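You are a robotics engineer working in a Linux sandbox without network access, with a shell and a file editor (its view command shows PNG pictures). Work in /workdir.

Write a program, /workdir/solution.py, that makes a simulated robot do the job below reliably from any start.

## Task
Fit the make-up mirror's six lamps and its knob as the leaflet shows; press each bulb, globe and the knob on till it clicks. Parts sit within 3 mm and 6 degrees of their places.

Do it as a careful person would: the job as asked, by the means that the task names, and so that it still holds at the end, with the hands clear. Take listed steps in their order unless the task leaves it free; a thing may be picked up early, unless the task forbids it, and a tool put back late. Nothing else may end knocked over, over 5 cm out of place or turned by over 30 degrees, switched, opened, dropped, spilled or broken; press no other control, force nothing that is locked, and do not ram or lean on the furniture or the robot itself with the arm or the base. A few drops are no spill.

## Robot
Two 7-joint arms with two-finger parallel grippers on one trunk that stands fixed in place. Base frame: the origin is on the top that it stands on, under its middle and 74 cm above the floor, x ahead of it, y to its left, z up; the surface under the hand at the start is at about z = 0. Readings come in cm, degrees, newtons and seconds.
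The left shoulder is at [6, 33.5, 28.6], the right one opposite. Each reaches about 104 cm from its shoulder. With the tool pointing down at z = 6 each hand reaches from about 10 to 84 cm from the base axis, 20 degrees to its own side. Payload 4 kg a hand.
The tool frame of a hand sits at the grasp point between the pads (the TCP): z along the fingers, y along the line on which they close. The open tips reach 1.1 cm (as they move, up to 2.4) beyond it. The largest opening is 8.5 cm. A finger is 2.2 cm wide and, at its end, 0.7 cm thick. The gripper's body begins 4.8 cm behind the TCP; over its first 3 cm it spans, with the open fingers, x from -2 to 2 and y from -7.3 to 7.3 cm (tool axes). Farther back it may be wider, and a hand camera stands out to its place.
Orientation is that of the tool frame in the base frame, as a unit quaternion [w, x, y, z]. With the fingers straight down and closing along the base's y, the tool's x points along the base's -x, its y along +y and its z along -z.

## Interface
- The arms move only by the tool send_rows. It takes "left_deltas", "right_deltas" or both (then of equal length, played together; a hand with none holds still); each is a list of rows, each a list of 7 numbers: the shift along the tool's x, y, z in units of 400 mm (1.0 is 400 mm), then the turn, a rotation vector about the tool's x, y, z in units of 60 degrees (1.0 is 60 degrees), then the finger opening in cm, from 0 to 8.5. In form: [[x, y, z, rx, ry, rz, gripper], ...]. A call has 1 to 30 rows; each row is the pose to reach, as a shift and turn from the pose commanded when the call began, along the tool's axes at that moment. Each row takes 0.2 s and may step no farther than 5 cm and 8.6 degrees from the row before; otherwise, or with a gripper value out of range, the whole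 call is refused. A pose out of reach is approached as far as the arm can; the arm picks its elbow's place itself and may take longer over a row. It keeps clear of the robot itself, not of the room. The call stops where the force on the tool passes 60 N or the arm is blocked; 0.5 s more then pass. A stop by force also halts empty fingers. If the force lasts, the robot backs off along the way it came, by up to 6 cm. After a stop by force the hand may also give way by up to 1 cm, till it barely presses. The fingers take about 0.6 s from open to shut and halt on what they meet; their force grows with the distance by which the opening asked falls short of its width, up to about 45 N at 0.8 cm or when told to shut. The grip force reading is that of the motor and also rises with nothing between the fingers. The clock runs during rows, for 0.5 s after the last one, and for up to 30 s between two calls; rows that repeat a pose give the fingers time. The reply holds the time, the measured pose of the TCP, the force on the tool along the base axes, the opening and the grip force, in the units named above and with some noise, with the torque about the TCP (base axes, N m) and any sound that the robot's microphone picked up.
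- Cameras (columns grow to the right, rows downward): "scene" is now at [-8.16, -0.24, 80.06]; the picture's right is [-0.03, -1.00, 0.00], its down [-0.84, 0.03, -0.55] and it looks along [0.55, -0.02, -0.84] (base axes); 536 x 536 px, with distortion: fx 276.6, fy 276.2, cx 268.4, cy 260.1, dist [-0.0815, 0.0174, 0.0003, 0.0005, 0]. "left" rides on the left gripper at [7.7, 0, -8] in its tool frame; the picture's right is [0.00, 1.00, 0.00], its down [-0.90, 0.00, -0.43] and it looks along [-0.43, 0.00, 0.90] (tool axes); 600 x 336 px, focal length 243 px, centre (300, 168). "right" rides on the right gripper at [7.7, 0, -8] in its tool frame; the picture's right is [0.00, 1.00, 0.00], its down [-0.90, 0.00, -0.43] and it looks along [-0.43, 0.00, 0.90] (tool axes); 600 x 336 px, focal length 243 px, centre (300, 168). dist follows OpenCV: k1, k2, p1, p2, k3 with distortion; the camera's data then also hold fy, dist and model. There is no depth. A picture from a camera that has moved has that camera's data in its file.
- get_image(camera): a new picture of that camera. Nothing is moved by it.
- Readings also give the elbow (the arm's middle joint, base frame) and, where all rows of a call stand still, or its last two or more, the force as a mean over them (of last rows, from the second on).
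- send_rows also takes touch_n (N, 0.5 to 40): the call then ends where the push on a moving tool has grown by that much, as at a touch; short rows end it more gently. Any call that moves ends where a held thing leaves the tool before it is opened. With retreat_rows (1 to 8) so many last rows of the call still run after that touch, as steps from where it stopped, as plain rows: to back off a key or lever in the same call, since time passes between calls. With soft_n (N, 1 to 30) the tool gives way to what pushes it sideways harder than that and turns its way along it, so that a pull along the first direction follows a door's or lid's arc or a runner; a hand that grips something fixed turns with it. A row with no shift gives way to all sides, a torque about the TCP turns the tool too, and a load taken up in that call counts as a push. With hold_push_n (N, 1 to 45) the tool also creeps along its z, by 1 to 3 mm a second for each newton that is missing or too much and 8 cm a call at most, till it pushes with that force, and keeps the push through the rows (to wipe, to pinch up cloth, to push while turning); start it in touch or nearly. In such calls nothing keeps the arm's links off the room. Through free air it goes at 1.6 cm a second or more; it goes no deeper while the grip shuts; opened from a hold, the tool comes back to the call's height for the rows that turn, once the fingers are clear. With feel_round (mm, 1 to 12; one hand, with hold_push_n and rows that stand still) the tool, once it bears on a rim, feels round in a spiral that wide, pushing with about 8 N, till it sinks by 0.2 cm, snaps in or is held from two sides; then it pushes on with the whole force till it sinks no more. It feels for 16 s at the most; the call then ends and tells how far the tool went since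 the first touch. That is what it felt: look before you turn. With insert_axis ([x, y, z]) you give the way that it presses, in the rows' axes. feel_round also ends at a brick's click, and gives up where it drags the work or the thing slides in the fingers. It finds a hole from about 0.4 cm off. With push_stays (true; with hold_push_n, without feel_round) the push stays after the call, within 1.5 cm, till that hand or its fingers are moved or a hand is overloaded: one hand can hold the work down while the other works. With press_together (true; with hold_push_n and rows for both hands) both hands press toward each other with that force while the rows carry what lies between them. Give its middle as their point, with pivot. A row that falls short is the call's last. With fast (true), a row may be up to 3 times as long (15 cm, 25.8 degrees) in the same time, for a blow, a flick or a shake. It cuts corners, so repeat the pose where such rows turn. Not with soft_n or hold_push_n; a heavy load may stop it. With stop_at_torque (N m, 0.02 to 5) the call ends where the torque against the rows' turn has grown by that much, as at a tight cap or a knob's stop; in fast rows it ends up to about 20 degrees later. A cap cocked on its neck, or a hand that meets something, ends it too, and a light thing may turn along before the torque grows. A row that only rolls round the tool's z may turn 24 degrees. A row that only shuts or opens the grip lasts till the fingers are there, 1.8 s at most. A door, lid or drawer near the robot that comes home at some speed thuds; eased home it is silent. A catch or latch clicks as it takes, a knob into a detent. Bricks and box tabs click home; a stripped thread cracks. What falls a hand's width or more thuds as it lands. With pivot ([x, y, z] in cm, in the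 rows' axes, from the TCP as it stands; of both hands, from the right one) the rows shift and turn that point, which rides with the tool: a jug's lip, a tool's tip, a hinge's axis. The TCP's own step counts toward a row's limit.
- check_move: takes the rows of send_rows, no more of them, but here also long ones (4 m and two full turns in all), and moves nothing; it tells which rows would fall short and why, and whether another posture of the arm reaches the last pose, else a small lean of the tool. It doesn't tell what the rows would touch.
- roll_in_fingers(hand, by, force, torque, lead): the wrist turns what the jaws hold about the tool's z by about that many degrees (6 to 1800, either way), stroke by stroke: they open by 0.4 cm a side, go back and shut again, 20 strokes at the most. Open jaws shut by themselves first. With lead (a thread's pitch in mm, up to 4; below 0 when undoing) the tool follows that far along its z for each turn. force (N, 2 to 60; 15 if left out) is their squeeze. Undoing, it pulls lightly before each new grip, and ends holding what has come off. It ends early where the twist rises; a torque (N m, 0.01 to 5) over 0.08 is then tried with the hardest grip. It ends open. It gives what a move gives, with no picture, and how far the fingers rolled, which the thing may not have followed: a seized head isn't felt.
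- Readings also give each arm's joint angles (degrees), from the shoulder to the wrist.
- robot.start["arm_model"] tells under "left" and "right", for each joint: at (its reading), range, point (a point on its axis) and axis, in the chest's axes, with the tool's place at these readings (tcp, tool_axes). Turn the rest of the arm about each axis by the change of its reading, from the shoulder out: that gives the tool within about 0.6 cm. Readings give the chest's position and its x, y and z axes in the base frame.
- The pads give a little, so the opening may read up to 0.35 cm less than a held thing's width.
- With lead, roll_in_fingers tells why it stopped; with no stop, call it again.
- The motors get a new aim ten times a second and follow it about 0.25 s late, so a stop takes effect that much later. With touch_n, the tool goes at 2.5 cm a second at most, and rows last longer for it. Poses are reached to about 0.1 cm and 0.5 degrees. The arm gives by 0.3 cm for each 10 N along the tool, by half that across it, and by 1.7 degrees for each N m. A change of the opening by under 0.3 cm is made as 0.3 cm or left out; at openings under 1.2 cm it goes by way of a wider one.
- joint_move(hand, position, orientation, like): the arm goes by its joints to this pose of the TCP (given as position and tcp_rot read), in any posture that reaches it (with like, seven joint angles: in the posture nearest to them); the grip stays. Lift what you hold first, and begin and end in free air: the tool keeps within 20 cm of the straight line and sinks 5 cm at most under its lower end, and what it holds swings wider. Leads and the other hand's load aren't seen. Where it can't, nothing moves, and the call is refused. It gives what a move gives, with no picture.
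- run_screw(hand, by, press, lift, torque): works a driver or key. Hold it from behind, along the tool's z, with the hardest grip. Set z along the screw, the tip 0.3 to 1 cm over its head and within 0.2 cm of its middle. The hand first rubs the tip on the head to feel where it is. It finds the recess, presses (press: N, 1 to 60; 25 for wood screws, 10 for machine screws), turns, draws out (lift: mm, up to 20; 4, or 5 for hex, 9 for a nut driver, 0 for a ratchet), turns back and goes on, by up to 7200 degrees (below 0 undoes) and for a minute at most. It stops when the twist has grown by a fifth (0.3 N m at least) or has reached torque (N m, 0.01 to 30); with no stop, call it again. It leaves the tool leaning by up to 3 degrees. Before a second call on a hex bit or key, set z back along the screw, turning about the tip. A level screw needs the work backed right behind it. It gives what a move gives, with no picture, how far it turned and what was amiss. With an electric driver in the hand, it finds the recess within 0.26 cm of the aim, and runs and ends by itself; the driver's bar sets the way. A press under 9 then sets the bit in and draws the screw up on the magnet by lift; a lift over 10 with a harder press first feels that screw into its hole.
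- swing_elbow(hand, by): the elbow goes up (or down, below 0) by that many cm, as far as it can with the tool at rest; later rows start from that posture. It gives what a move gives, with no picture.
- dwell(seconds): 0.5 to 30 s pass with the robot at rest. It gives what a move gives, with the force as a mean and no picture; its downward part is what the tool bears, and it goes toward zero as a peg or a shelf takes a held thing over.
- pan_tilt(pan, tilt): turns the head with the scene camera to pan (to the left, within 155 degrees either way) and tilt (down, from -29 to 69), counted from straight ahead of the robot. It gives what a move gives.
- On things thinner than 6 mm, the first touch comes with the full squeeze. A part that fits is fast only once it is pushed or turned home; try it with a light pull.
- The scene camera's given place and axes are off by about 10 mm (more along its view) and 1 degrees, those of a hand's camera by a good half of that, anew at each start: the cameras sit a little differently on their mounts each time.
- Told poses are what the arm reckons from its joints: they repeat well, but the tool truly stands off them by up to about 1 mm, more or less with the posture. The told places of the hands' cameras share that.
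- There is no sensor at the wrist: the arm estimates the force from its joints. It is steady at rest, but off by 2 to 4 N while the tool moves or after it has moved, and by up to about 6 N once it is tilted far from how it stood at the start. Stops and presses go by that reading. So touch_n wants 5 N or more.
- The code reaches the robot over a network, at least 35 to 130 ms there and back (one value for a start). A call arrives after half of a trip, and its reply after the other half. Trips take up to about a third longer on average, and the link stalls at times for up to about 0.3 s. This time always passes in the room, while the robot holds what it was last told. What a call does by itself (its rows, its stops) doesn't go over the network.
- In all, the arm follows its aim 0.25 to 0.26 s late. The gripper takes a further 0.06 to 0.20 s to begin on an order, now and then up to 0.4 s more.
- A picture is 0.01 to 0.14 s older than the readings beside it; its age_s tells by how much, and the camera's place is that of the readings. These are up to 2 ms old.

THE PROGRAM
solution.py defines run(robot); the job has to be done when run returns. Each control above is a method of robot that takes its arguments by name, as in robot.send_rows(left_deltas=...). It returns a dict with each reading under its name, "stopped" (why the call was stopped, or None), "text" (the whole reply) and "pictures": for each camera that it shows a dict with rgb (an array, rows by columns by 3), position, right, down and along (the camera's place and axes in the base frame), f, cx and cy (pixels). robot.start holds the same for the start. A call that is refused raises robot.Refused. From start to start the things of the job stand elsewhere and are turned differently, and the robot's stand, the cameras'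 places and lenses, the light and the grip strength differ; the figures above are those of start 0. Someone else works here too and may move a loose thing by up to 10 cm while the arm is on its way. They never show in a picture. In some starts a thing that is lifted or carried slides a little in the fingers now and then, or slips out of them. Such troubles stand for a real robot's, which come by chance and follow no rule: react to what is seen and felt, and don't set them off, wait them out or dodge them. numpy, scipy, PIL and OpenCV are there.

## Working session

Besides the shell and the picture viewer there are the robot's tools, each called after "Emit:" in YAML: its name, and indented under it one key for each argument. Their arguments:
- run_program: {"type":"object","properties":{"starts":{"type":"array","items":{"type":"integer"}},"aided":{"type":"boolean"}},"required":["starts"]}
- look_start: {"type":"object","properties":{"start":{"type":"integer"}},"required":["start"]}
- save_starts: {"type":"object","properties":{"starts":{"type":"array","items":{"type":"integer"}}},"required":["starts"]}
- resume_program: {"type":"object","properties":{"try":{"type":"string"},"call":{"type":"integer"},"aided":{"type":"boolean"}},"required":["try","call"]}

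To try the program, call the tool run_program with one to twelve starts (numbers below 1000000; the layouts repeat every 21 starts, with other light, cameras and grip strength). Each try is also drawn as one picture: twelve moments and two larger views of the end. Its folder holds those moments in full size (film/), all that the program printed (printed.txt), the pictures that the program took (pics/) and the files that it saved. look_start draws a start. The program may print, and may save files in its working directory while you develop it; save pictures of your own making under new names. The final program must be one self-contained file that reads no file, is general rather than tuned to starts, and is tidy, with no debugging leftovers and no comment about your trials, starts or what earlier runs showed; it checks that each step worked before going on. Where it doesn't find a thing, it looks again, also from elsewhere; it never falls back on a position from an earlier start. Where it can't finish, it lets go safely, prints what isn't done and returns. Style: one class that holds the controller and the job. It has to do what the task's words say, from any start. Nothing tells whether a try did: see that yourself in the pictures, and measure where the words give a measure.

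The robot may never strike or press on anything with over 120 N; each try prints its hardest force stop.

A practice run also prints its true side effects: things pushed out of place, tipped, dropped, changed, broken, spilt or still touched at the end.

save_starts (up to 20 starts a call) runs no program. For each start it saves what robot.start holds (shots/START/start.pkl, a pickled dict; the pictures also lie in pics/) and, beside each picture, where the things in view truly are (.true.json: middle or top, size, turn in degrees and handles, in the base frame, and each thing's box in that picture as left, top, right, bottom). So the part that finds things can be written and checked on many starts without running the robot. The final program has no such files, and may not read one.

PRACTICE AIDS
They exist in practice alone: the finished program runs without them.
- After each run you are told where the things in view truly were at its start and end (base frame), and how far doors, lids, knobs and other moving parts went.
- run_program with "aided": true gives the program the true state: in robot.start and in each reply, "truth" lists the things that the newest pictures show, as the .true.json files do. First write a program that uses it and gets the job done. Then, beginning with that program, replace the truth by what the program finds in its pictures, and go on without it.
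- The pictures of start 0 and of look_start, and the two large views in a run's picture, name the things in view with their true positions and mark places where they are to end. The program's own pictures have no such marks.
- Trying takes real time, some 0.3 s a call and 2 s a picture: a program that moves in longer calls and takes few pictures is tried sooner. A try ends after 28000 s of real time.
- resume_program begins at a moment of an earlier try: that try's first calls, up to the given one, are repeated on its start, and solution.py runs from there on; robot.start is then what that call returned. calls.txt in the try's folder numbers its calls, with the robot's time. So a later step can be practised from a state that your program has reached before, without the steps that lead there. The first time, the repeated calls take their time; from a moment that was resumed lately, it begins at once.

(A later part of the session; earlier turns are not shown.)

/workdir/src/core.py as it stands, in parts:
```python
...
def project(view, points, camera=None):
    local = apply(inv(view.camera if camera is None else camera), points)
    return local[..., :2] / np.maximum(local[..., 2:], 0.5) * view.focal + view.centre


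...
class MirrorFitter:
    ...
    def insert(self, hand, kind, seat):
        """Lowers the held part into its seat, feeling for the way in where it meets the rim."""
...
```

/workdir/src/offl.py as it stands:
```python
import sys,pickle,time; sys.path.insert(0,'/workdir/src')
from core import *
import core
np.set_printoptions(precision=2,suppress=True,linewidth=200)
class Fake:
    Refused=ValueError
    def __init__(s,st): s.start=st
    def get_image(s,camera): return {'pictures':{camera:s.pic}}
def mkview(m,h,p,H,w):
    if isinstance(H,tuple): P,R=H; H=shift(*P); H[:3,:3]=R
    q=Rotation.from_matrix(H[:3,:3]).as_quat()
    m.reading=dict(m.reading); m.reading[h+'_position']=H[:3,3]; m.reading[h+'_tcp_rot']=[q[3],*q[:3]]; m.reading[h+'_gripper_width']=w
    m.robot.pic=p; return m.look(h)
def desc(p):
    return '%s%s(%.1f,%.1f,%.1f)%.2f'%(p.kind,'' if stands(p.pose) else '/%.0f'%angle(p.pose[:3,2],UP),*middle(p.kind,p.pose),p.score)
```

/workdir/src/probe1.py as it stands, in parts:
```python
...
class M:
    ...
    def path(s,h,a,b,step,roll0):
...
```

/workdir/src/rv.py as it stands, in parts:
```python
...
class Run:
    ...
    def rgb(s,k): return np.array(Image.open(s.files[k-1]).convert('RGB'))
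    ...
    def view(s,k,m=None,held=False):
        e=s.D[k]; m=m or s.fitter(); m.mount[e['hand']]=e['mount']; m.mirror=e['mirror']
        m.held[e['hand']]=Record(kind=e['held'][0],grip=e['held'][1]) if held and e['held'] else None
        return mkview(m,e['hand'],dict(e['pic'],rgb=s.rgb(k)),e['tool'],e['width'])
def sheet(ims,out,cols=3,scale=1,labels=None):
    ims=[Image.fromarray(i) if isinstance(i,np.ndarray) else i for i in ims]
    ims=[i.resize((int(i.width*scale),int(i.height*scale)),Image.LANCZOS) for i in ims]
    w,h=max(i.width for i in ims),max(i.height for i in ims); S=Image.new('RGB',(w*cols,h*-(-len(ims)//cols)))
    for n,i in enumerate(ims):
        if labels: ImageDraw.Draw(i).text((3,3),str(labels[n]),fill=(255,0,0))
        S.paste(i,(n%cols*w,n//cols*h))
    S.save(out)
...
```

```bash
cd /workdir && for s in 7 3 12; do echo == $s; grep -nE "^> (pick|set_down|fit|make_room)|PRINT|moved|NOT SEEN|touch_top [0-9-]|parts " runs/022_start$s/log.txt | sed -E 's/ (collar|bulb|globe)(\/[0-9]+)?\([^)]*\)[0-9.]+//g' | cut -c1-170; done
```

```text
== 7
45:   parts 9 
57:   parts 19 knob/180(55.2,27.9,1.4)0.82 
59:> pick left knob/180(55.2,27.9,1.4)0.82 grasp([55.22 28.66  2.99] open 4.0 tilt 54 cost 33.7)
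64:   = moved [-0.04  0.02] turned 0.0 
70:   = moved [ 0.02 -0.01] turned 0.0 
75:   = moved [-0.01  0.01] turned 0.0 
81:> set_down left 
97:   parts 19 knob(52.2,27.0,1.4)0.61 
99:> pick left knob(52.2,27.0,1.4)0.61 grasp([52.15 26.99  3.13] open 4.0 tilt 0 cost 0.0)
104:   = moved [0.09 0.15] turned 0.0 
110:   = moved [-0.03  0.2 ] turned 0.0 
115:   = moved [-0.    0.14] turned 0.0 
119:> fit left knob 0
140:   = touch_top 0.72
150:   = touch_top 0.69
161:   = touch_top 0.70
171:   = touch_top 0.71
182:   = moved [-1.2   1.14] turned 0.0 
188:   = moved [-0.05  0.06] turned 0.0 
193:   = moved [-0.03  0.05] turned 0.0 
198:PRINT trying again: the knob did not go home
216:   parts 18 
228:   parts 19 knob(52.8,26.3,1.4)0.59 
230:> pick left knob(52.8,26.3,1.4)0.59 grasp([52.8  26.29  3.13] open 4.0 tilt 0 cost 0.0)
235:   = moved [0.08 0.04] turned 0.0 
241:   = moved [-0.02  0.15] turned 0.0 
246:   = moved [-0.18  0.13] turned 0.0 
250:> fit left knob 0
271:   = touch_top 0.79
281:   = touch_top 0.76
291:   = touch_top 0.77
301:   = touch_top 0.82
311:   = moved [0.31 1.11] turned 0.0 
317:   = moved [-0.01  0.03] turned 0.0 
322:   = moved [-0.03 -0.02] turned 0.0 
327:PRINT trying again: the knob did not go home
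345:   parts 18 
357:   parts 19 knob(52.9,26.4,1.4)0.61 
359:> pick left knob(52.9,26.4,1.4)0.61 grasp([52.94 26.38  3.13] open 4.0 tilt 0 cost 0.0)
364:   = moved [0.1  0.09] turned 0.0 
370:   = moved [-0.05  0.15] turned 0.0 
375:   = moved [-0.14  0.09] turned 0.0 
379:> fit left knob 0
408:PRINT trying again: the knob would not go in
426:   parts 18 
438:   parts 19 knob(53.0,26.0,1.4)0.53 
440:> pick left knob(53.0,26.0,1.4)0.53 grasp([53.   26.03  3.13] open 4.0 tilt 0 cost 0.0)
445:   = moved [-0.01 -0.05] turned 0.0 
451:   = moved [-0.16  0.11] turned 0.0 
456:   = moved [-0.02  0.18] turned 0.0 
460:> fit left knob 0
482:PRINT trying again: the knob is not in its seat
494:   parts 18 
506:   parts 18 
529:   parts 19 knob(56.7,-8.9,4.1)0.82 
531:> pick right knob(56.7,-8.9,4.1)0.82 grasp([56.72 -8.87  5.83] open 4.0 tilt 0 cost 0.0)
540:PRINT trying again: the knob is upside down
552:   parts 18 
564:   parts 18 
587:   parts 19 knob/180(56.7,-8.9,4.1)0.81 
589:> pick right knob/180(56.7,-8.9,4.1)0.81 grasp([56.71 -9.65  5.69] open 4.0 tilt 54 cost 32.8)
596:   = moved [0.01 0.02] turned 0.0 
602:   = moved [-0.01 -0.03] turned 0.0 
607:   = moved [ 0.02 -0.02] turned 0.0 
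613:> set_down right 
632:   parts 19 knob/88(52.3,-54.7,0.5)0.52 
634:> pick right knob/88(52.3,-54.7,0.5)0.52 grasp([ 52.55 -54.5    2.27] open 4.0 tilt 9 cost 20.7)
640:   = moved [-0.7  -0.29] turned 0.7 
646:   = moved [-0.17 -0.11] turned 0.0 
651:   = moved [-0.12 -0.1 ] turned 0.0 
655:> set_down right 
672:   parts 19 knob(56.2,-53.2,0.9)0.84 
674:> pick right knob(56.2,-53.2,0.9)0.84 grasp([ 56.18 -53.18   2.63] open 4.0 tilt 0 cost 0.0)
681:PRINT trying again: the knob is upside down
693:   parts 19 knob/180(56.2,-53.2,0.9)0.84 
705:   parts 19 knob/180(56.2,-53.2,0.9)0.84 
707:> pick right knob/180(56.2,-53.2,0.9)0.84 grasp([ 55.63 -53.73   2.49] open 4.0 tilt 54 cost 33.9)
713:   = moved [-0.03 -0.17] turned 0.0 
719:   = moved [ 0.02 -0.  ] turned 0.0 
724:   = moved [-0.03 -0.01] turned 0.0 
730:> set_down right 
749:   parts 19 knob/86(52.1,-55.0,0.8)0.67 
751:> pick right knob/86(52.1,-55.0,0.8)0.67 grasp([ 52.41 -54.81   2.56] open 4.0 tilt 9 cost 15.9)
757:   = moved [-0.46 -0.18] turned 0.2 
763:   = moved [-0.11 -0.07] turned 0.0 
768:   = moved [-0.06 -0.04] turned 0.0 
772:> set_down right 
789:   parts 19 knob/85(52.9,-54.4,1.2)0.58 
791:> pick right knob/85(52.9,-54.4,1.2)0.58 grasp([ 53.21 -54.28   2.91] open 4.0 tilt 9 cost 15.5)
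797:   = moved [-0.16 -0.16] turned 0.7 
803:   = moved [-0.06 -0.08] turned 0.0 
808:   = moved [ 0.03 -0.  ] turned 0.0 
812:> set_down right 
830:   parts 19 knob(53.2,-54.9,0.9)0.62 
832:> pick right knob(53.2,-54.9,0.9)0.62 grasp([ 53.24 -54.89   2.98] open 4.0 tilt 0 cost 0.0)
837:   = moved [ 0.04 -0.03] turned 0.0 
843:   = moved [-0.12 -0.14] turned 0.0 
848:   = moved [-0.01 -0.17] turned 0.0 
852:PRINT trying again: the fingers did not close properly on the knob
864:   parts 19 knob/85(53.4,-54.8,1.1)0.58 
876:   parts 19 knob/85(53.4,-54.8,1.1)0.58 
878:> pick right knob/85(53.4,-54.8,1.1)0.58 grasp([ 53.62 -54.68   2.87] open 4.0 tilt 9 cost 16.4)
886:   = moved [-0.05  0.  ] turned 0.6 
892:   = moved [-0.02 -0.02] turned 0.0 
897:   = moved [-0.01  0.01] turned 0.0 
901:> set_down right 
919:   parts 19 knob/93(53.3,-54.9,1.0)0.58 
921:> pick right knob/93(53.3,-54.9,1.0)0.58 grasp([ 53.39 -54.65   2.73] open 4.0 tilt 9 cost 17.8)
928:   = moved [-0.03  0.12] turned 0.9 
934:   = moved [-0.01  0.  ] turned 0.0 
939:   = moved [-0.01  0.01] turned 0.0 
943:> set_down right 
961:   parts 19 knob/94(53.7,-54.9,0.5)0.63 
963:> pick right knob/94(53.7,-54.9,0.5)0.63 grasp([ 53.8 -54.7   2.3] open 4.0 tilt 9 cost 21.9)
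970:   = moved [-0.16  0.41] turned 1.4 
976:   = moved [0.07 0.02] turned 0.0 
981:   = moved [0.01 0.04] turned 0.0 
985:> set_down right 
1003:   parts 19 knob(53.6,-54.5,0.9)0.55 
1005:> pick right knob(53.6,-54.5,0.9)0.55 grasp([ 53.62 -54.51   2.63] open 4.0 tilt 0 cost 0.3)
1010:   = moved [0.18 0.11] turned 0.0 
1016:   = moved [-0.09 -0.04] turned 0.0 
1021:   = moved [-0.14 -0.08] turned 0.0 
1025:PRINT trying again: the fingers did not close properly on the knob
1037:   parts 19 knob/93(53.8,-54.3,1.1)0.59 
1049:   parts 19 knob/93(53.8,-54.3,1.1)0.59 
1051:> pick right knob/93(53.8,-54.3,1.1)0.59 grasp([ 54.01 -53.33   2.54] open 4.0 tilt 36 cost 16.8)
1058:   = moved [-0.06 -0.14] turned 0.7 
1064:   = moved [-0.01 -0.21] turned 0.0 
1069:   = moved [-0.04 -0.11] turned 0.0 
1073:> set_down right 
1091:   parts 19 knob(53.1,-55.2,0.9)0.69 
1093:> pick right knob(53.1,-55.2,0.9)0.69 grasp([ 53.09 -55.24   2.98] open 4.0 tilt 0 cost 0.6)
1099:   = moved [ 0.05 -0.23] turned 0.0 
1105:   = moved [-0.    0.03] turned 0.0 
1110:   = moved [0.01 0.  ] turned 0.0 
1114:> fit right knob 0
1134:   = touch_top 0.10
1147:PRINT not fitted: 6 x collar, 6 x bulb, 6 x globe
== 3
45:   parts 9 
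57:   parts 19 knob/180(57.5,35.3,1.4)0.83 
59:> pick left knob/180(57.5,35.3,1.4)0.83 grasp([57.49 36.1   2.99] open 4.0 tilt 54 cost 32.9)
64:   = moved [0.   0.06] turned 0.0 
70:   = moved [0.   0.01] turned 0.0 
75:   = moved [-0.03 -0.02] turned 0.0 
81:> set_down left 
98:   parts 19 
121:   parts 19 
146:   parts 19 
159:   parts 19 
171:   parts 19 
194:   parts 19 
219:   parts 19 
232:   parts 19 
244:   parts 19 
267:   parts 19 
292:   parts 19 
296:PRINT not fitted: 6 x collar, 6 x bulb, 6 x globe, 1 x knob
== 12
45:   parts 9 
57:   parts 19 knob/180(51.4,26.2,1.4)0.76 
59:> pick left knob/180(51.4,26.2,1.4)0.76 grasp([51.39 25.53  3.15] open 4.0 tilt 45 cost 33.9)
64:   = moved [0.01 0.  ] turned 0.0 
70:   = moved [-0.41 -1.8 ] turned 0.0 
75:PRINT trying again: the fingers did not get down beside the knob
87:   parts 19 knob/180(51.0,24.4,1.4)0.76 
99:   parts 19 knob/180(51.4,26.2,1.4)0.75 
101:> pick left knob/180(51.4,26.2,1.4)0.75 grasp([51.37 25.38  2.99] open 4.0 tilt 54 cost 34.9)
107:   = moved [0.02 0.  ] turned 0.0 
113:   = moved [0.01 0.01] turned 0.0 
118:   = moved [-0.    0.01] turned 0.0 
122:> set_down left 
140:   parts 19 knob(50.1,41.9,0.9)0.71 
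142:> pick left knob(50.1,41.9,0.9)0.71 grasp([50.06 41.9   2.98] open 4.0 tilt 0 cost 0.0)
147:   = moved [0.12 0.05] turned 0.0 
153:   = moved [-0.11  0.11] turned 0.0 
158:   = moved [-0.14  0.09] turned 0.0 
162:PRINT trying again: the fingers did not close properly on the knob
175:   parts 19 knob(50.1,42.1,0.9)0.71 
187:   parts 19 knob(50.0,41.9,0.9)0.69 
189:> pick left knob(50.0,41.9,0.9)0.69 grasp([50.04 41.92  2.98] open 4.0 tilt 0 cost 0.3)
194:   = moved [-0.01 -0.01] turned 0.0 
200:   = moved [0.06 0.15] turned 0.0 
205:   = moved [0.08 0.12] turned 0.0 
209:PRINT trying again: the fingers did not close properly on the knob
222:   parts 19 knob(50.1,42.1,0.9)0.69 
234:   parts 19 knob(50.0,41.9,0.9)0.70 
236:> pick left knob(50.0,41.9,0.9)0.70 grasp([50.   41.93  2.98] open 4.0 tilt 0 cost 0.4)
241:   = moved [0.92 0.41] turned 0.0 
247:   = moved [-0.8  -0.78] turned 0.0 
252:   = moved [-0.26  0.6 ] turned 0.0 
253:!! reach_down RuntimeError('the knob has moved')
254:!! pick RuntimeError('the knob has moved')
255:PRINT trying again: the knob has moved
267:   parts 19 knob(50.1,41.6,0.9)0.70 
279:   parts 19 knob(50.0,42.0,0.9)0.68 
281:> pick left knob(50.0,42.0,0.9)0.68 grasp([50.   41.97  2.63] open 4.0 tilt 0 cost 0.5)
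287:   = moved [ 0.08 -0.15] turned 0.0 
293:   = moved [-0.   -0.18] turned 0.0 
298:   = moved [-0.08 -0.18] turned 0.0 
302:PRINT trying again: the fingers did not close properly on the knob
315:   parts 19 knob(50.1,41.6,0.9)0.68 
327:   parts 19 knob(50.1,41.9,0.9)0.72 
329:> pick left knob(50.1,41.9,0.9)0.72 grasp([50.07 41.88  2.98] open 4.0 tilt 0 cost 0.9)
335:   = moved [0.04 0.05] turned 0.0 
341:   = moved [ 0.06 -0.13] turned 0.0 
346:   = moved [ 0.1  -0.13] turned 0.0 
350:PRINT trying again: the fingers did not close properly on the knob
363:   parts 19 knob(50.2,41.8,0.9)0.72 
375:   parts 19 knob(50.0,41.8,0.9)0.70 
377:> pick left knob(50.0,41.8,0.9)0.70 grasp([49.95 41.85  2.63] open 4.0 tilt 0 cost 1.6)
382:   = moved [0.22 0.2 ] turned 0.0 
388:   = moved [-0.2  -0.07] turned 0.0 
393:   = moved [-0.13 -0.02] turned 0.0 
397:PRINT trying again: the fingers did not close properly on the knob
410:   parts 19 knob(50.0,42.0,0.9)0.70 
422:   parts 19 knob/94(50.3,41.9,1.1)0.57 
424:> pick left knob/94(50.3,41.9,1.1)0.57 grasp([50.57 40.97  2.49] open 4.0 tilt 36 cost 19.1)
431:   = moved [-0.05 -0.02] turned 0.8 
437:   = moved [0.02 0.01] turned 0.0 
442:   = moved [-0.02 -0.03] turned 0.0 
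446:> set_down left 
464:   parts 19 knob(50.1,43.3,0.9)0.81 
466:> pick left knob(50.1,43.3,0.9)0.81 grasp([50.13 43.26  2.98] open 4.0 tilt 0 cost 0.2)
473:PRINT trying again: the knob is upside down
486:   parts 19 knob(50.1,43.3,0.9)0.81 
498:   parts 19 knob/180(50.2,43.2,0.9)0.81 
500:> pick left knob/180(50.2,43.2,0.9)0.81 grasp([49.7  43.69  2.65] open 4.0 tilt 45 cost 34.1)
506:   = moved [-0.01  0.04] turned 0.0 
512:   = moved [0.2 1.7] turned 0.0 
517:   = moved [-0.35  1.15] turned 0.0 
518:!! reach_down RuntimeError('the knob has moved')
519:!! pick RuntimeError('the knob has moved')
520:PRINT trying again: the knob has moved
534:   parts 19 knob/180(50.3,45.0,0.9)0.81 
546:   parts 19 knob/180(50.1,43.3,0.9)0.77 
548:> pick left knob/180(50.1,43.3,0.9)0.77 grasp([50.6  42.85  2.65] open 4.0 tilt 45 cost 34.2)
553:   = moved [-0.16  0.11] turned 0.0 
559:   = moved [ 1.34 -1.29] turned 0.0 
564:   = moved [ 0.13 -0.07] turned 0.0 
568:> set_down left 
585:   parts 19 knob(50.0,42.5,0.9)0.72 
587:> pick left knob(50.0,42.5,0.9)0.72 grasp([49.86 42.92  2.78] open 4.0 tilt 18 cost 3.6)
593:   = moved [ 0.1  -0.34] turned 0.0 
599:   = moved [ 0.23 -0.48] turned 0.0 
604:   = moved [-0.38 -0.69] turned 0.0 
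605:!! reach_down RuntimeError('the knob has moved')
606:!! pick RuntimeError('the knob has moved')
607:PRINT trying again: the knob has moved
621:   parts 19 knob(50.3,41.6,0.9)0.72 
633:   parts 19 knob(50.0,42.5,0.9)0.70 
635:> pick left knob(50.0,42.5,0.9)0.70 grasp([50.26 42.89  2.78] open 4.0 tilt 18 cost 4.5)
641:   = moved [ 0.04 -0.21] turned 0.0 
648:   = moved [0.01 0.63] turned 0.0 
653:   = moved [0.   0.13] turned 0.0 
657:> fit left knob 0
690:   = touch_top 0.78
700:   = touch_top 0.77
710:   = touch_top 0.78
721:   = touch_top 0.80
731:   = moved [-1.17 -1.15] turned 0.0 
737:   = moved [0.01 0.01] turned 0.0 
742:   = moved [ 0.18 -0.05] turned 0.0 
747:PRINT trying again: the knob did not go home
765:   parts 18 
777:   parts 19 knob/93(50.2,42.9,1.1)0.57 
779:> pick left knob/93(50.2,42.9,1.1)0.57 grasp([49.33 43.42  2.56] open 4.0 tilt 36 cost 16.8)
786:   = moved [0. 0.] turned 0.9 
792:   = moved [ 0.09 -0.06] turned 0.0 
797:   = moved [ 0.04 -0.04] turned 0.0 
801:> set_down left 
820:   parts 19 knob(49.2,43.1,0.9)0.79 
822:> pick left knob(49.2,43.1,0.9)0.79 grasp([49.19 43.12  2.98] open 4.0 tilt 0 cost 0.3)
829:PRINT trying again: the knob is upside down
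841:   parts 19 knob(49.2,43.1,0.9)0.79 
853:   parts 19 knob/180(49.2,43.1,0.9)0.79 
855:> pick left knob/180(49.2,43.1,0.9)0.79 grasp([49.19 42.49  2.65] open 4.0 tilt 45 cost 34.0)
860:   = moved [-0.07  0.18] turned 0.0 
866:   = moved [-0.01 -1.87] turned 0.0 
871:   = moved [ 0.11 -0.51] turned 0.0 
872:!! reach_down RuntimeError('the knob has moved')
873:!! pick RuntimeError('the knob has moved')
874:PRINT trying again: the knob has moved
887:   parts 19 knob/180(49.1,41.4,0.9)0.79 
899:   parts 19 knob/180(49.2,43.1,0.9)0.80 
901:> pick left knob/180(49.2,43.1,0.9)0.80 grasp([48.72 43.59  2.65] open 4.0 tilt 45 cost 34.1)
907:   = moved [ 0.01 -0.05] turned 0.0 
913:   = moved [-1.29  1.46] turned 0.0 
918:   = moved [-0.31  0.06] turned 0.0 
922:> set_down left 
940:   parts 19 knob(47.1,43.4,0.9)0.69 
942:> pick left knob(47.1,43.4,0.9)0.69 grasp([47.12 43.45  2.63] open 4.0 tilt 0 cost 0.0)
947:   = moved [ 0.05 -0.03] turned 0.0 
953:   = moved [-0.07  0.07] turned 0.0 
958:   = moved [-0.15  0.09] turned 0.0 
962:PRINT trying again: the fingers did not close properly on the knob
966:PRINT not fitted: 6 x collar, 6 x bulb, 6 x globe, 1 x knob
```

```bash
cd /workdir && sed -n 59,116p runs/022_start7/log.txt | cut -c1-230 | sed -E 's/ j \[[^]]*\]//' ; sed -n 81,98p runs/022_start3/log.txt | cut -c1-200
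```

```text
> pick left knob/180(55.2,27.9,1.4)0.82 grasp([55.22 28.66  2.99] open 4.0 tilt 54 cost 33.7)
  #45 82.7  l [55.21 28.51  9.58] n9 err [-0.01 -0.15  0.04] [-0.2 -0.2 -0.4] F [ 1  2 -2] w 3.96  
>> sight left knob/180(55.2,27.9,1.4)0.82 [[1. 0. 0. 0. 0. 0.]
 [0. 1. 0. 0. 0. 0.]]
  #46 pic 20 left
   = moved [-0.04  0.02] turned 0.0 
  #47 85.3  l [55.23 28.65  9.57] n3 err [ 0.05 -0.03  0.03] [-0.1  0.3  0. ] F [ 2  1 -2] w 3.96  
>> reach_down left knob/180(55.2,27.9,1.4)0.82 grasp([55.18 28.68  2.99] open 4.0 tilt 54 cost 33.4)
  #48 88.8  l [55.16 28.7   4.39] n11 err [-0.02  0.02  0.02] [-0.1  0.1  0. ] F [ 2  1 -1] w 3.96 {'touch_n': 7} 
>>> sight left knob/180(55.2,27.9,1.4)0.82
  #49 pic 21 left
   = moved [ 0.02 -0.01] turned 0.0 
  #50 89.7  l [55.26 28.67  4.39] n1 err [0.06 0.   0.02] [-0.1  0.1 -0. ] F [ 1  0 -2] w 3.96  
  #51 91.1  l [55.26 28.66  3.24] n4 err [ 0.06 -0.01  0.25] [ 0.9 -0.3  0.2] F [0 0 3] w 3.96 {'touch_n': 7} 
>>> sight left knob/180(55.2,27.9,1.4)0.82
  #52 pic 22 left
   = moved [-0.01  0.01] turned 0.0 
  #53 92.5  l [55.24 28.66  3.23] n2 err [ 0.04 -0.01  0.24] [ 0.8 -0.5  0. ] F [1 0 2] w 2.57  
  #54 93.3  l [55.2  28.67  4.17] n1 err [ 0.    0.   -0.02] [ 0.  -0.3  0.1] F [ 0  2 -2] w 2.57  
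  #55 94.1  l [52.07 28.64  4.27] n1 err [ 0.02 -0.03  0.08] [-0.2 -0.2  0. ] F [1 1 0] w 2.57  
  #56 95.2  l [52.03 28.7  10.08] n2 err [-0.03  0.04 -0.01] [-0.1  0.  -0.1] F [ 1  2 -2] w 2.57  
   = pick False
> set_down left 
  #57 100.0  l [51.93 24.13  9.69] n15 err [-0.05  0.07 -0.09] [-0.1 -0.   0.1] F [-1 -2  0] w 2.57  
  #58 103.5  l [52.01 24.04  3.92] n13 err [ 0.03 -0.02  0.17] [-0.4 -0.1 -0. ] F [-1 -2  1] w 2.57 {'touch_n': 7} stopped in row 13 (left hand): TOUCH
  #59 104.8  l [52.01 24.05  3.96] n2 err [ 0.03 -0.01  0.04] [-0.2 -0.1  0. ] F [-1 -2  3] w 3.89  
  #60 106.0  l [51.94 24.02  9.74] n2 err [-0.04 -0.04  0.09] [ 0.  -0.1 -0.1] F [ 0 -3  2] w 3.89  
> clear_hands
  #61 108.6  l [44.08 47.99 24.04] n10 err [ 0.08 -0.01  0.04] [-0.2 -0.4 -0.2] F [ 2 -2 -1] w 3.89  
> survey left
  #62 109.9  l [42.96 43.01 24.07] n4 err [0.01 0.02 0.07] [0.1 0.3 0.1] F [ 0 -1  0] w 3.89  
  #63 pic 23 left
  #64 111.8  l [42.99 31.91 23.98] n5 err [ 0.02 -0.08 -0.02] [ 0.3  0.  -0. ] F [-1 -2  0] w 3.89  
  #65 pic 24 left
  #66 113.4  l [42.99 20.95 23.91] n5 err [-0.   -0.04 -0.09] [0.3 0.1 0.1] F [1 0 0] w 3.89  
  #67 pic 25 left
  #68 115.2  l [38.97 13.99 23.99] n5 err [-0.04  0.01 -0.01] [ 0.1  0.  -0. ] F [ 0 -1  0] w 3.89  
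  #69 pic 26 left
   parts 19 bulb(44.7,-31.8,2.5)0.99 bulb(52.2,-31.8,2.5)0.99 collar(52.2,-37.9,1.0)0.97 globe(52.1,-45.4,3.2)0.95 collar(44.7,-38.0,1.0)0.95 globe(44.7,-45.4,3.2)0.94 globe(37.2,-45.5,3.2)0.91 collar(37.2,-38.0,1.0)0.83 bulb/90(2
   trays [ 47.71 -38.96   0.  ] [47.02 26.49  0.  ] leaflet [ 25.62 -19.44   0.  ] [25.15 12.83  0.  ]
> pick left knob(52.2,27.0,1.4)0.61 grasp([52.15 26.99  3.13] open 4.0 tilt 0 cost 0.0)
  #70 123.0  l [52.16 26.88  9.62] n8 err [ 0.01 -0.11  0.06] [-0.3 -0.  -0.5] F [ 0 -1  0] w 3.89  
>> sight left knob(52.2,27.0,1.4)0.61 [[1. 0. 0. 0. 0. 0.]
 [0. 1. 0. 0. 0. 0.]]
  #71 pic 27 left
   = moved [0.09 0.15] turned 0.0 
  #72 124.6  l [52.27 27.08  9.6 ] n4 err [ 0.03 -0.06  0.04] [-0.2 -0.1  0. ] F [-2 -2  1] w 3.89  
>> reach_down left knob(52.2,27.1,1.4)0.61 grasp([52.24 27.14  3.13] open 4.0 tilt 0 cost 0.0)
  #73 127.0  l [52.21 27.11  5.34] n9 err [-0.03 -0.03  0.01] [-0.2 -0.   0.2] F [ 1 -1 -1] w 3.89 {'touch_n': 7} 
>>> sight left knob(52.2,27.1,1.4)0.61
  #74 pic 28 left
   = moved [-0.03  0.2 ] turned 0.0 
  #75 127.8  l [52.2  27.3   5.32] n1 err [-0.02 -0.05 -0.01] [-0.2  0.   0.1] F [ 1  0 -1] w 3.89  
  #76 130.0  l [52.18 27.32  3.1 ] n7 err [-0.04 -0.03 -0.03] [ 0.3 -0.   0.2] F [2 0 0] w 3.89 {'touch_n': 7} 
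>>> sight left knob(52.2,27.3,1.4)0.61
  #77 pic 29 left
   = moved [-0.    0.14] turned 0.0 
  #78 132.7  l [52.17 27.29  3.09] n2 err [-0.05 -0.06 -0.04] [ 0.3 -0.   0.2] F [2 0 0] w 2.57  
> set_down left 
  #57 102.8  l [39.91 23.5   9.81] n16 err [0.07 0.03 0.03] [ 0.2 -0.1 -0. ] F [ 0  0 -2] w 2.56 j [23 83 32]  
  #58 106.1  l [39.85 23.47  3.83] n13 err [ 0.01 -0.    0.08] [-0.2 -0.2 -0.1] F [-1  2  4] w 2.56 j [23 77 31] {'touch_n': 7} 
  #59 107.3  l [39.86 23.47  3.81] n8 err [ 0.02 -0.    1.16] [-0.2 -0.3 -0.2] F [0 1 2] w 2.56 j [23 76 30] {'touch_n': 5} stopped in row 3 (left hand): TOUCH
  #60 108.5  l [39.88 23.45  3.81] n2 err [ 0.04 -0.02 -0.  ] [-0.5  0.  -0.3] F [0 1 2] w 3.84 j [22 77 31]  
  #61 109.7  l [39.85 23.45  9.65] n2 err [ 0.01 -0.02 -0.  ] [-0.4  0.1 -0.1] F [0 1 0] w 3.84 j [23 82 32]  
> clear_hands
  #62 112.4  l [44.08 47.96 23.99] n10 err [ 0.08 -0.04 -0.01] [-0.1  0.2 -0.2] F [-1  0  1] w 3.84 j [ -4  64 110]  
> survey left
  #63 113.9  l [42.97 42.99 24.01] n4 err [0.02 0.   0.01] [ 0.2 -0.1  0. ] F [-1  3  0] w 3.84 j [ -7  66 115]  
  #64 pic 23 left
  #65 115.8  l [42.96 31.92 24.04] n5 err [ 0.   -0.07  0.04] [0.3 0.  0. ] F [1 1 0] w 3.84 j [-12  62  99]  
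  #66 pic 24 left
  #67 117.7  l [42.96 20.95 23.91] n5 err [-0.01 -0.04 -0.09] [ 0.3  0.  -0.1] F [0 1 1] w 3.84 j [-16  60  80]  
  #68 pic 25 left
  #69 119.5  l [38.95 14.01 23.96] n5 err [-0.03  0.02 -0.04] [ 0.3 -0.  -0.1] F [0 2 1] w 3.84 j [-20  57  68]  
  #70 pic 26 left
   parts 19 bulb(44.0,-31.4,2.5)0.99 bulb(51.5,-31.4,2.5)0.99 collar(51.5,-37.5,1.0)0.98 collar(44.0,-37.5,1.0)0.97 globe(51.4,-45.0,3.2)0.93 bulb(36.5,-31.3,2.5)0.92 globe(43.9,-44.9,3.2)0.92 globe(3
```

```bash
cd /workdir && cat > /tmp/k1.py <<'EOF'
import sys; sys.path.insert(0,'/workdir/src')
from rv import *
ims=[];lab=[]
def crop(r,k,pt,half=30,zoom=5):
    v=r.view(k); c=project(v,np.array([pt]))[0]
    x0=int(np.clip(c[0]-half,0,600-2*half)); y0=int(np.clip(c[1]-half,0,336-2*half))
    return cv2.resize(v.rgb[y0:y0+2*half,x0:x0+2*half],None,fx=300/2/half,fy=300/2/half,interpolation=cv2.INTER_CUBIC)
r=Run('022_start7')
for k in (23,24,25): ims.append(crop(r,k,(52.2,27,1.4))); lab.append(f'7:{k}')
for k in (27,28): ims.append(crop(r,k,(52.2,27,1.4),60)); lab.append(f'7:{k}')
r=Run('022_start3')
for k in (23,24,25,26): ims.append(crop(r,k,(40,25,1.4),60)); lab.append(f'3:{k}')
ims.append(crop(r,20,(57.5,35.3,1.4),60)); lab.append('3:20')
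sheet(ims,'/workdir/v/s.png',5,1,lab)
EOF
python3 /tmp/k1.py; grep -n "parts 19" runs/022_start3/log.txt | sed -n 1,2p | cut -c1-900
```

```text
57:   parts 19 bulb(44.0,-31.4,2.5)0.99 bulb(51.5,-31.4,2.5)0.99 collar(51.5,-37.5,1.0)0.98 collar(44.0,-37.5,1.0)0.97 globe(51.4,-45.0,3.2)0.93 bulb(36.5,-31.3,2.5)0.92 globe(43.9,-44.9,3.2)0.92 globe(36.4,-44.9,3.2)0.90 collar(36.5,-37.4,1.0)0.84 globe(43.9,32.9,3.2)0.95 bulb/90(42.9,17.1,1.3)0.91 globe(36.5,32.9,3.2)0.91 globe(47.9,40.8,2.7)0.90 collar(46.1,23.3,1.0)0.90 collar(57.6,25.7,1.0)0.87 collar(39.6,41.2,0.5)0.85 knob/180(57.5,35.3,1.4)0.83 bulb/90(59.1,19.1,1.3)0.80 bulb/90(20.9,21.6,0.8)0.73 
98:   parts 19 bulb(44.0,-31.4,2.5)0.99 bulb(51.5,-31.4,2.5)0.99 collar(51.5,-37.5,1.0)0.98 collar(44.0,-37.5,1.0)0.97 globe(51.4,-45.0,3.2)0.93 bulb(36.5,-31.3,2.5)0.92 globe(43.9,-44.9,3.2)0.92 globe(36.4,-44.9,3.2)0.90 collar(36.5,-37.4,1.0)0.84 globe(43.9,32.9,3.2)0.97 globe(47.9,40.8,2.7)0.95 globe(36.5,32.9,3.2)0.93 bulb/90(42.9,17.1,1.3)0.92 collar(46.1,23.3,1.0)0.90 collar(57.6,25.6,1.0)0.89 collar(39.5,41.2,0.5)0.87 bulb/90(59.1,19.1,1.3)0.80 bulb/90(20.9,21.6,0.8)0.72 bulb(39.1,25.7,2.5)0.54 
```

View /workdir/v/s.png

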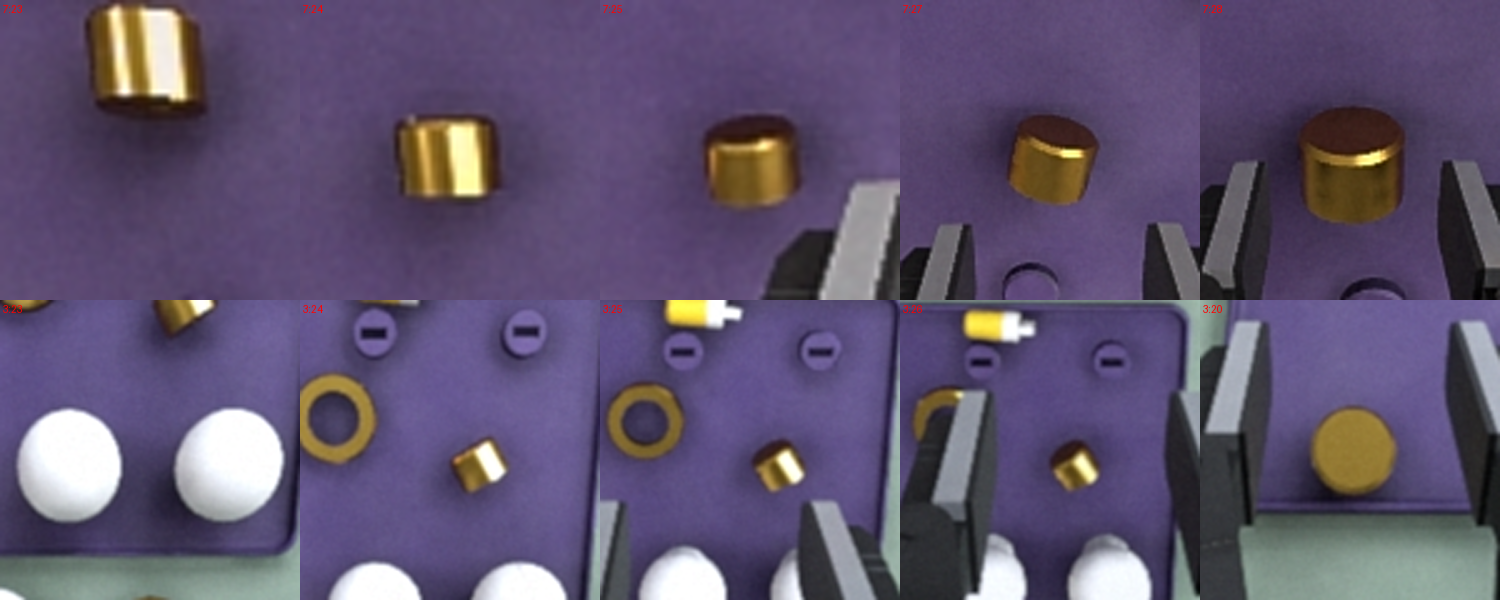

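```bash
cd /workdir && grep -nE "pic [0-9]+|> (pick|survey)|moved" runs/022_start12/log.txt | sed -n 14,48p | cut -c1-110 | grep -v survey | tr '\n' ';' ; echo; grep -nE "pic [0-9]+|> pick" runs/022_start7/log.txt | awk -F: '$1>610 && $1<800' | cut -c1-70 | tr '\n' ';'
```

```text
40:  #31 pic 13 right;42:  #33 pic 14 right;44:  #35 pic 15 right;50:  #38 pic 16 left;52:  #40 pic 17 left;54:  #42 pic 18 left;56:  #44 pic 19 left;59:> pick left knob/180(51.4,26.2,1.4)0.76 grasp([51.39 25.53  3.15] open 4.0 tilt 45 cost 33.9);63:  #46 pic 20 left;64:   = moved [0.01 0.  ] turned 0.0 ;69:  #49 pic 21 left;70:   = moved [-0.41 -1.8 ] turned 0.0 ;80:  #54 pic 22 right;82:  #56 pic 23 right;84:  #58 pic 24 right;86:  #60 pic 25 right;92:  #63 pic 26 left;94:  #65 pic 27 left;96:  #67 pic 28 left;98:  #69 pic 29 left;101:> pick left knob/180(51.4,26.2,1.4)0.75 grasp([51.37 25.38  2.99] open 4.0 tilt 54 cost 34.9);106:  #72 pic 30 left;107:   = moved [0.02 0.  ] turned 0.0 ;112:  #75 pic 31 left;113:   = moved [0.01 0.01] turned 0.0 ;117:  #78 pic 32 left;118:   = moved [-0.    0.01] turned 0.0 ;133:  #89 pic 33 left;135:  #91 pic 34 left;137:  #93 pic 35 left;139:  #95 pic 36 left;
625:  #403 pic 114 right;627:  #405 pic 115 right;629:  #407 pic 116 right;631:  #409 pic 117 right;634:> pick right knob/88(52.3,-54.7,0.5)0.52 grasp([ 52.55 -54.5    2.;639:  #411 pic 118 right;645:  #414 pic 119 right;650:  #417 pic 120 right;665:  #427 pic 121 right;667:  #429 pic 122 right;669:  #431 pic 123 right;671:  #433 pic 124 right;674:> pick right knob(56.2,-53.2,0.9)0.84 grasp([ 56.18 -53.18   2.63];678:  #435 pic 125 right;686:  #438 pic 126 right;688:  #440 pic 127 right;690:  #442 pic 128 right;692:  #444 pic 129 right;698:  #447 pic 130 left;700:  #449 pic 131 left;702:  #451 pic 132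 left;704:  #453 pic 133 left;707:> pick right knob/180(56.2,-53.2,0.9)0.84 grasp([ 55.63 -53.73   2;712:  #456 pic 134 right;718:  #459 pic 135 right;723:  #462 pic 136 right;742:  #476 pic 137 right;744:  #478 pic 138 right;746:  #480 pic 139 right;748:  #482 pic 140 right;751:> pick right knob/86(52.1,-55.0,0.8)0.67 grasp([ 52.41 -54.81   2.;756:  #484 pic 141 right;762:  #487 pic 142 right;767:  #490 pic 143 right;782:  #500 pic 144 right;784:  #502 pic 145 right;786:  #504 pic 146 right;788:  #506 pic 147 right;791:> pick right knob/85(52.9,-54.4,1.2)0.58 grasp([ 53.21 -54.28   2.;796:  #508 pic 148 right;
```

```bash
cd /workdir && cat > /tmp/k1.py <<'EOF'
import sys; sys.path.insert(0,'/workdir/src')
from rv import *
ims=[];lab=[]; maps=[]
def crop(r,k,pt,half=30):
    v=r.view(k); c=project(v,np.array([pt]))[0]
    x0=int(np.clip(c[0]-half,0,600-2*half)); y0=int(np.clip(c[1]-half,0,336-2*half))
    f=lambda a: cv2.resize(a[y0:y0+2*half,x0:x0+2*half],None,fx=200/2/half,fy=200/2/half,interpolation=cv2.INTER_CUBIC)
    o=np.clip(1-v.maps['tray']-v.maps['table']-v.maps['pink'],0,1)
    m=np.dstack([v.maps['brass'],o,o]); 
    return np.r_[f(v.rgb),f((m*255).astype(np.uint8))]
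r=Run('022_start12')
for k in (20,21,30,31): ims.append(crop(r,k,(51.4,26.2,1.4),60)); lab.append(f'12:{k}')
for k in (33,34,35,37): ims.append(crop(r,k,(50.1,41.9,1.4),30 if k<37 else 60)); lab.append(f'12:{k}')
r=Run('022_start7')
for k in (114,115,118,119): ims.append(crop(r,k,(52.2,-54.7,1.4),30 if k<118 else 60)); lab.append(f'7:{k}')
for k in (23,24,25,27): ims.append(crop(r,k,(52.2,27,1.4),30 if k<27 else 60)); lab.append(f'7:{k}')
sheet(ims,'/workdir/v/s.png',8,1,lab)
EOF
python3 /tmp/k1.py
```

```text
(no output)
```

View /workdir/v/s.png

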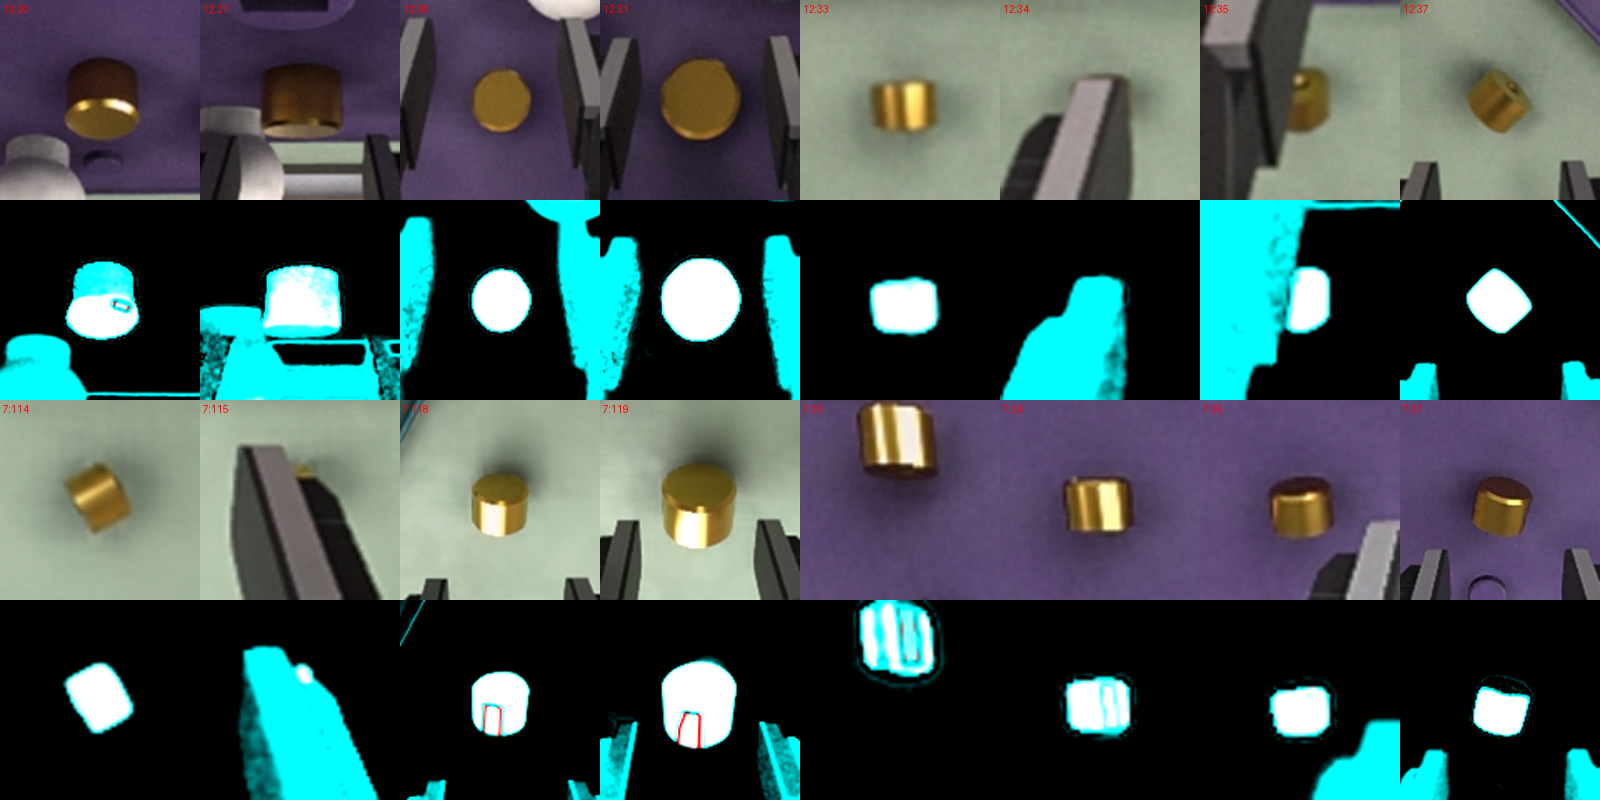

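```bash
cd /workdir && cat /tmp/t7.py; cat src/offl.py
```

```text
# offline survey against the truth
import sys; sys.path.insert(0,'/workdir/src')
from rv import *
def truths(r,ks):
    T={}
    for k in ks:
        for t in r.D[k]['truth'] or []:
            if any(x in t['name'] for x in KINDS): T[(t['name'],tuple(t['centre']))]=t
    return list(T.values())
def compare(m,T,side=None):
    used=set(); out=[]
    for p in m.parts:
        c=middle(p.kind,p.pose)
        if side and side*(c[1]-m.mirror[1,3])<0: continue
        L=[i for i,t in enumerate(T) if p.kind in t['name'] and norm(t['centre']-c)<1.5]
        if not L:
            if p.score<.75 or len(m.parts)!=19: out.append('FALSE '+desc(p))
            continue
        i=min(L,key=lambda i:norm(T[i]['centre']-c)); used.add(i); t=T[i]; tilt=angle(p.pose[:3,2],UP); tt=t.get('tilt',0)
        if p.kind=='collar': tt=min(tt,180-tt); tilt=min(tilt,180-tilt)
        if norm(t['centre']-c)>.45 or abs(tilt-tt)>6 or p.score<.65: out.append('OFF %s %s t%d'%(desc(p),t['centre']-c,tt))
    out+=['MISSED %s %s t%s'%(t['name'],t['centre'],t.get('tilt')) for i,t in enumerate(T) if i not in used and (not side or side*(t['centre'][1]-m.mirror[1,3])>0)]
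    return out
if __name__=='__main__':
  for name in sys.argv[1:]:
    r=Run(name); m=r.fitter(); m.park=lambda h:None; allk=[]
    for hand in ('right','left'):
        ks=[k for k,e in r.D.items() if e['hand']==hand and e['stack']==['survey']][:4]; allk+=ks
        it=iter(ks); m.look_from=lambda h,*a:r.view(next(it),m); m.mirror=r.D[ks[0]]['mirror']
        t=time.time(); m.survey(hand); t=time.time()-t
    print(name,len(m.parts),'%.0fs'%t,'min',{k:round(min([p.score for p in m.loose(k)]+[9]),2) for k in KINDS},*compare(m,truths(r,allk)),flush=True)
    pickle.dump((m.mirror,m.trays,m.leaflet,m.parts),open('/tmp/sv_%s.pkl'%name,'wb'))
import sys,pickle,time; sys.path.insert(0,'/workdir/src')
from core import *
import core
np.set_printoptions(precision=2,suppress=True,linewidth=200)
class Fake:
    Refused=ValueError
    def __init__(s,st): s.start=st
    def get_image(s,camera): return {'pictures':{camera:s.pic}}
def mkview(m,h,p,H,w):
    if isinstance(H,tuple): P,R=H; H=shift(*P); H[:3,:3]=R
    q=Rotation.from_matrix(H[:3,:3]).as_quat()
    m.reading=dict(m.reading); m.reading[h+'_position']=H[:3,3]; m.reading[h+'_tcp_rot']=[q[3],*q[:3]]; m.reading[h+'_gripper_width']=w
    m.robot.pic=p; return m.look(h)
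def desc(p):
    return '%s%s(%.1f,%.1f,%.1f)%.2f'%(p.kind,'' if stands(p.pose) else '/%.0f'%angle(p.pose[:3,2],UP),*middle(p.kind,p.pose),p.score)
```

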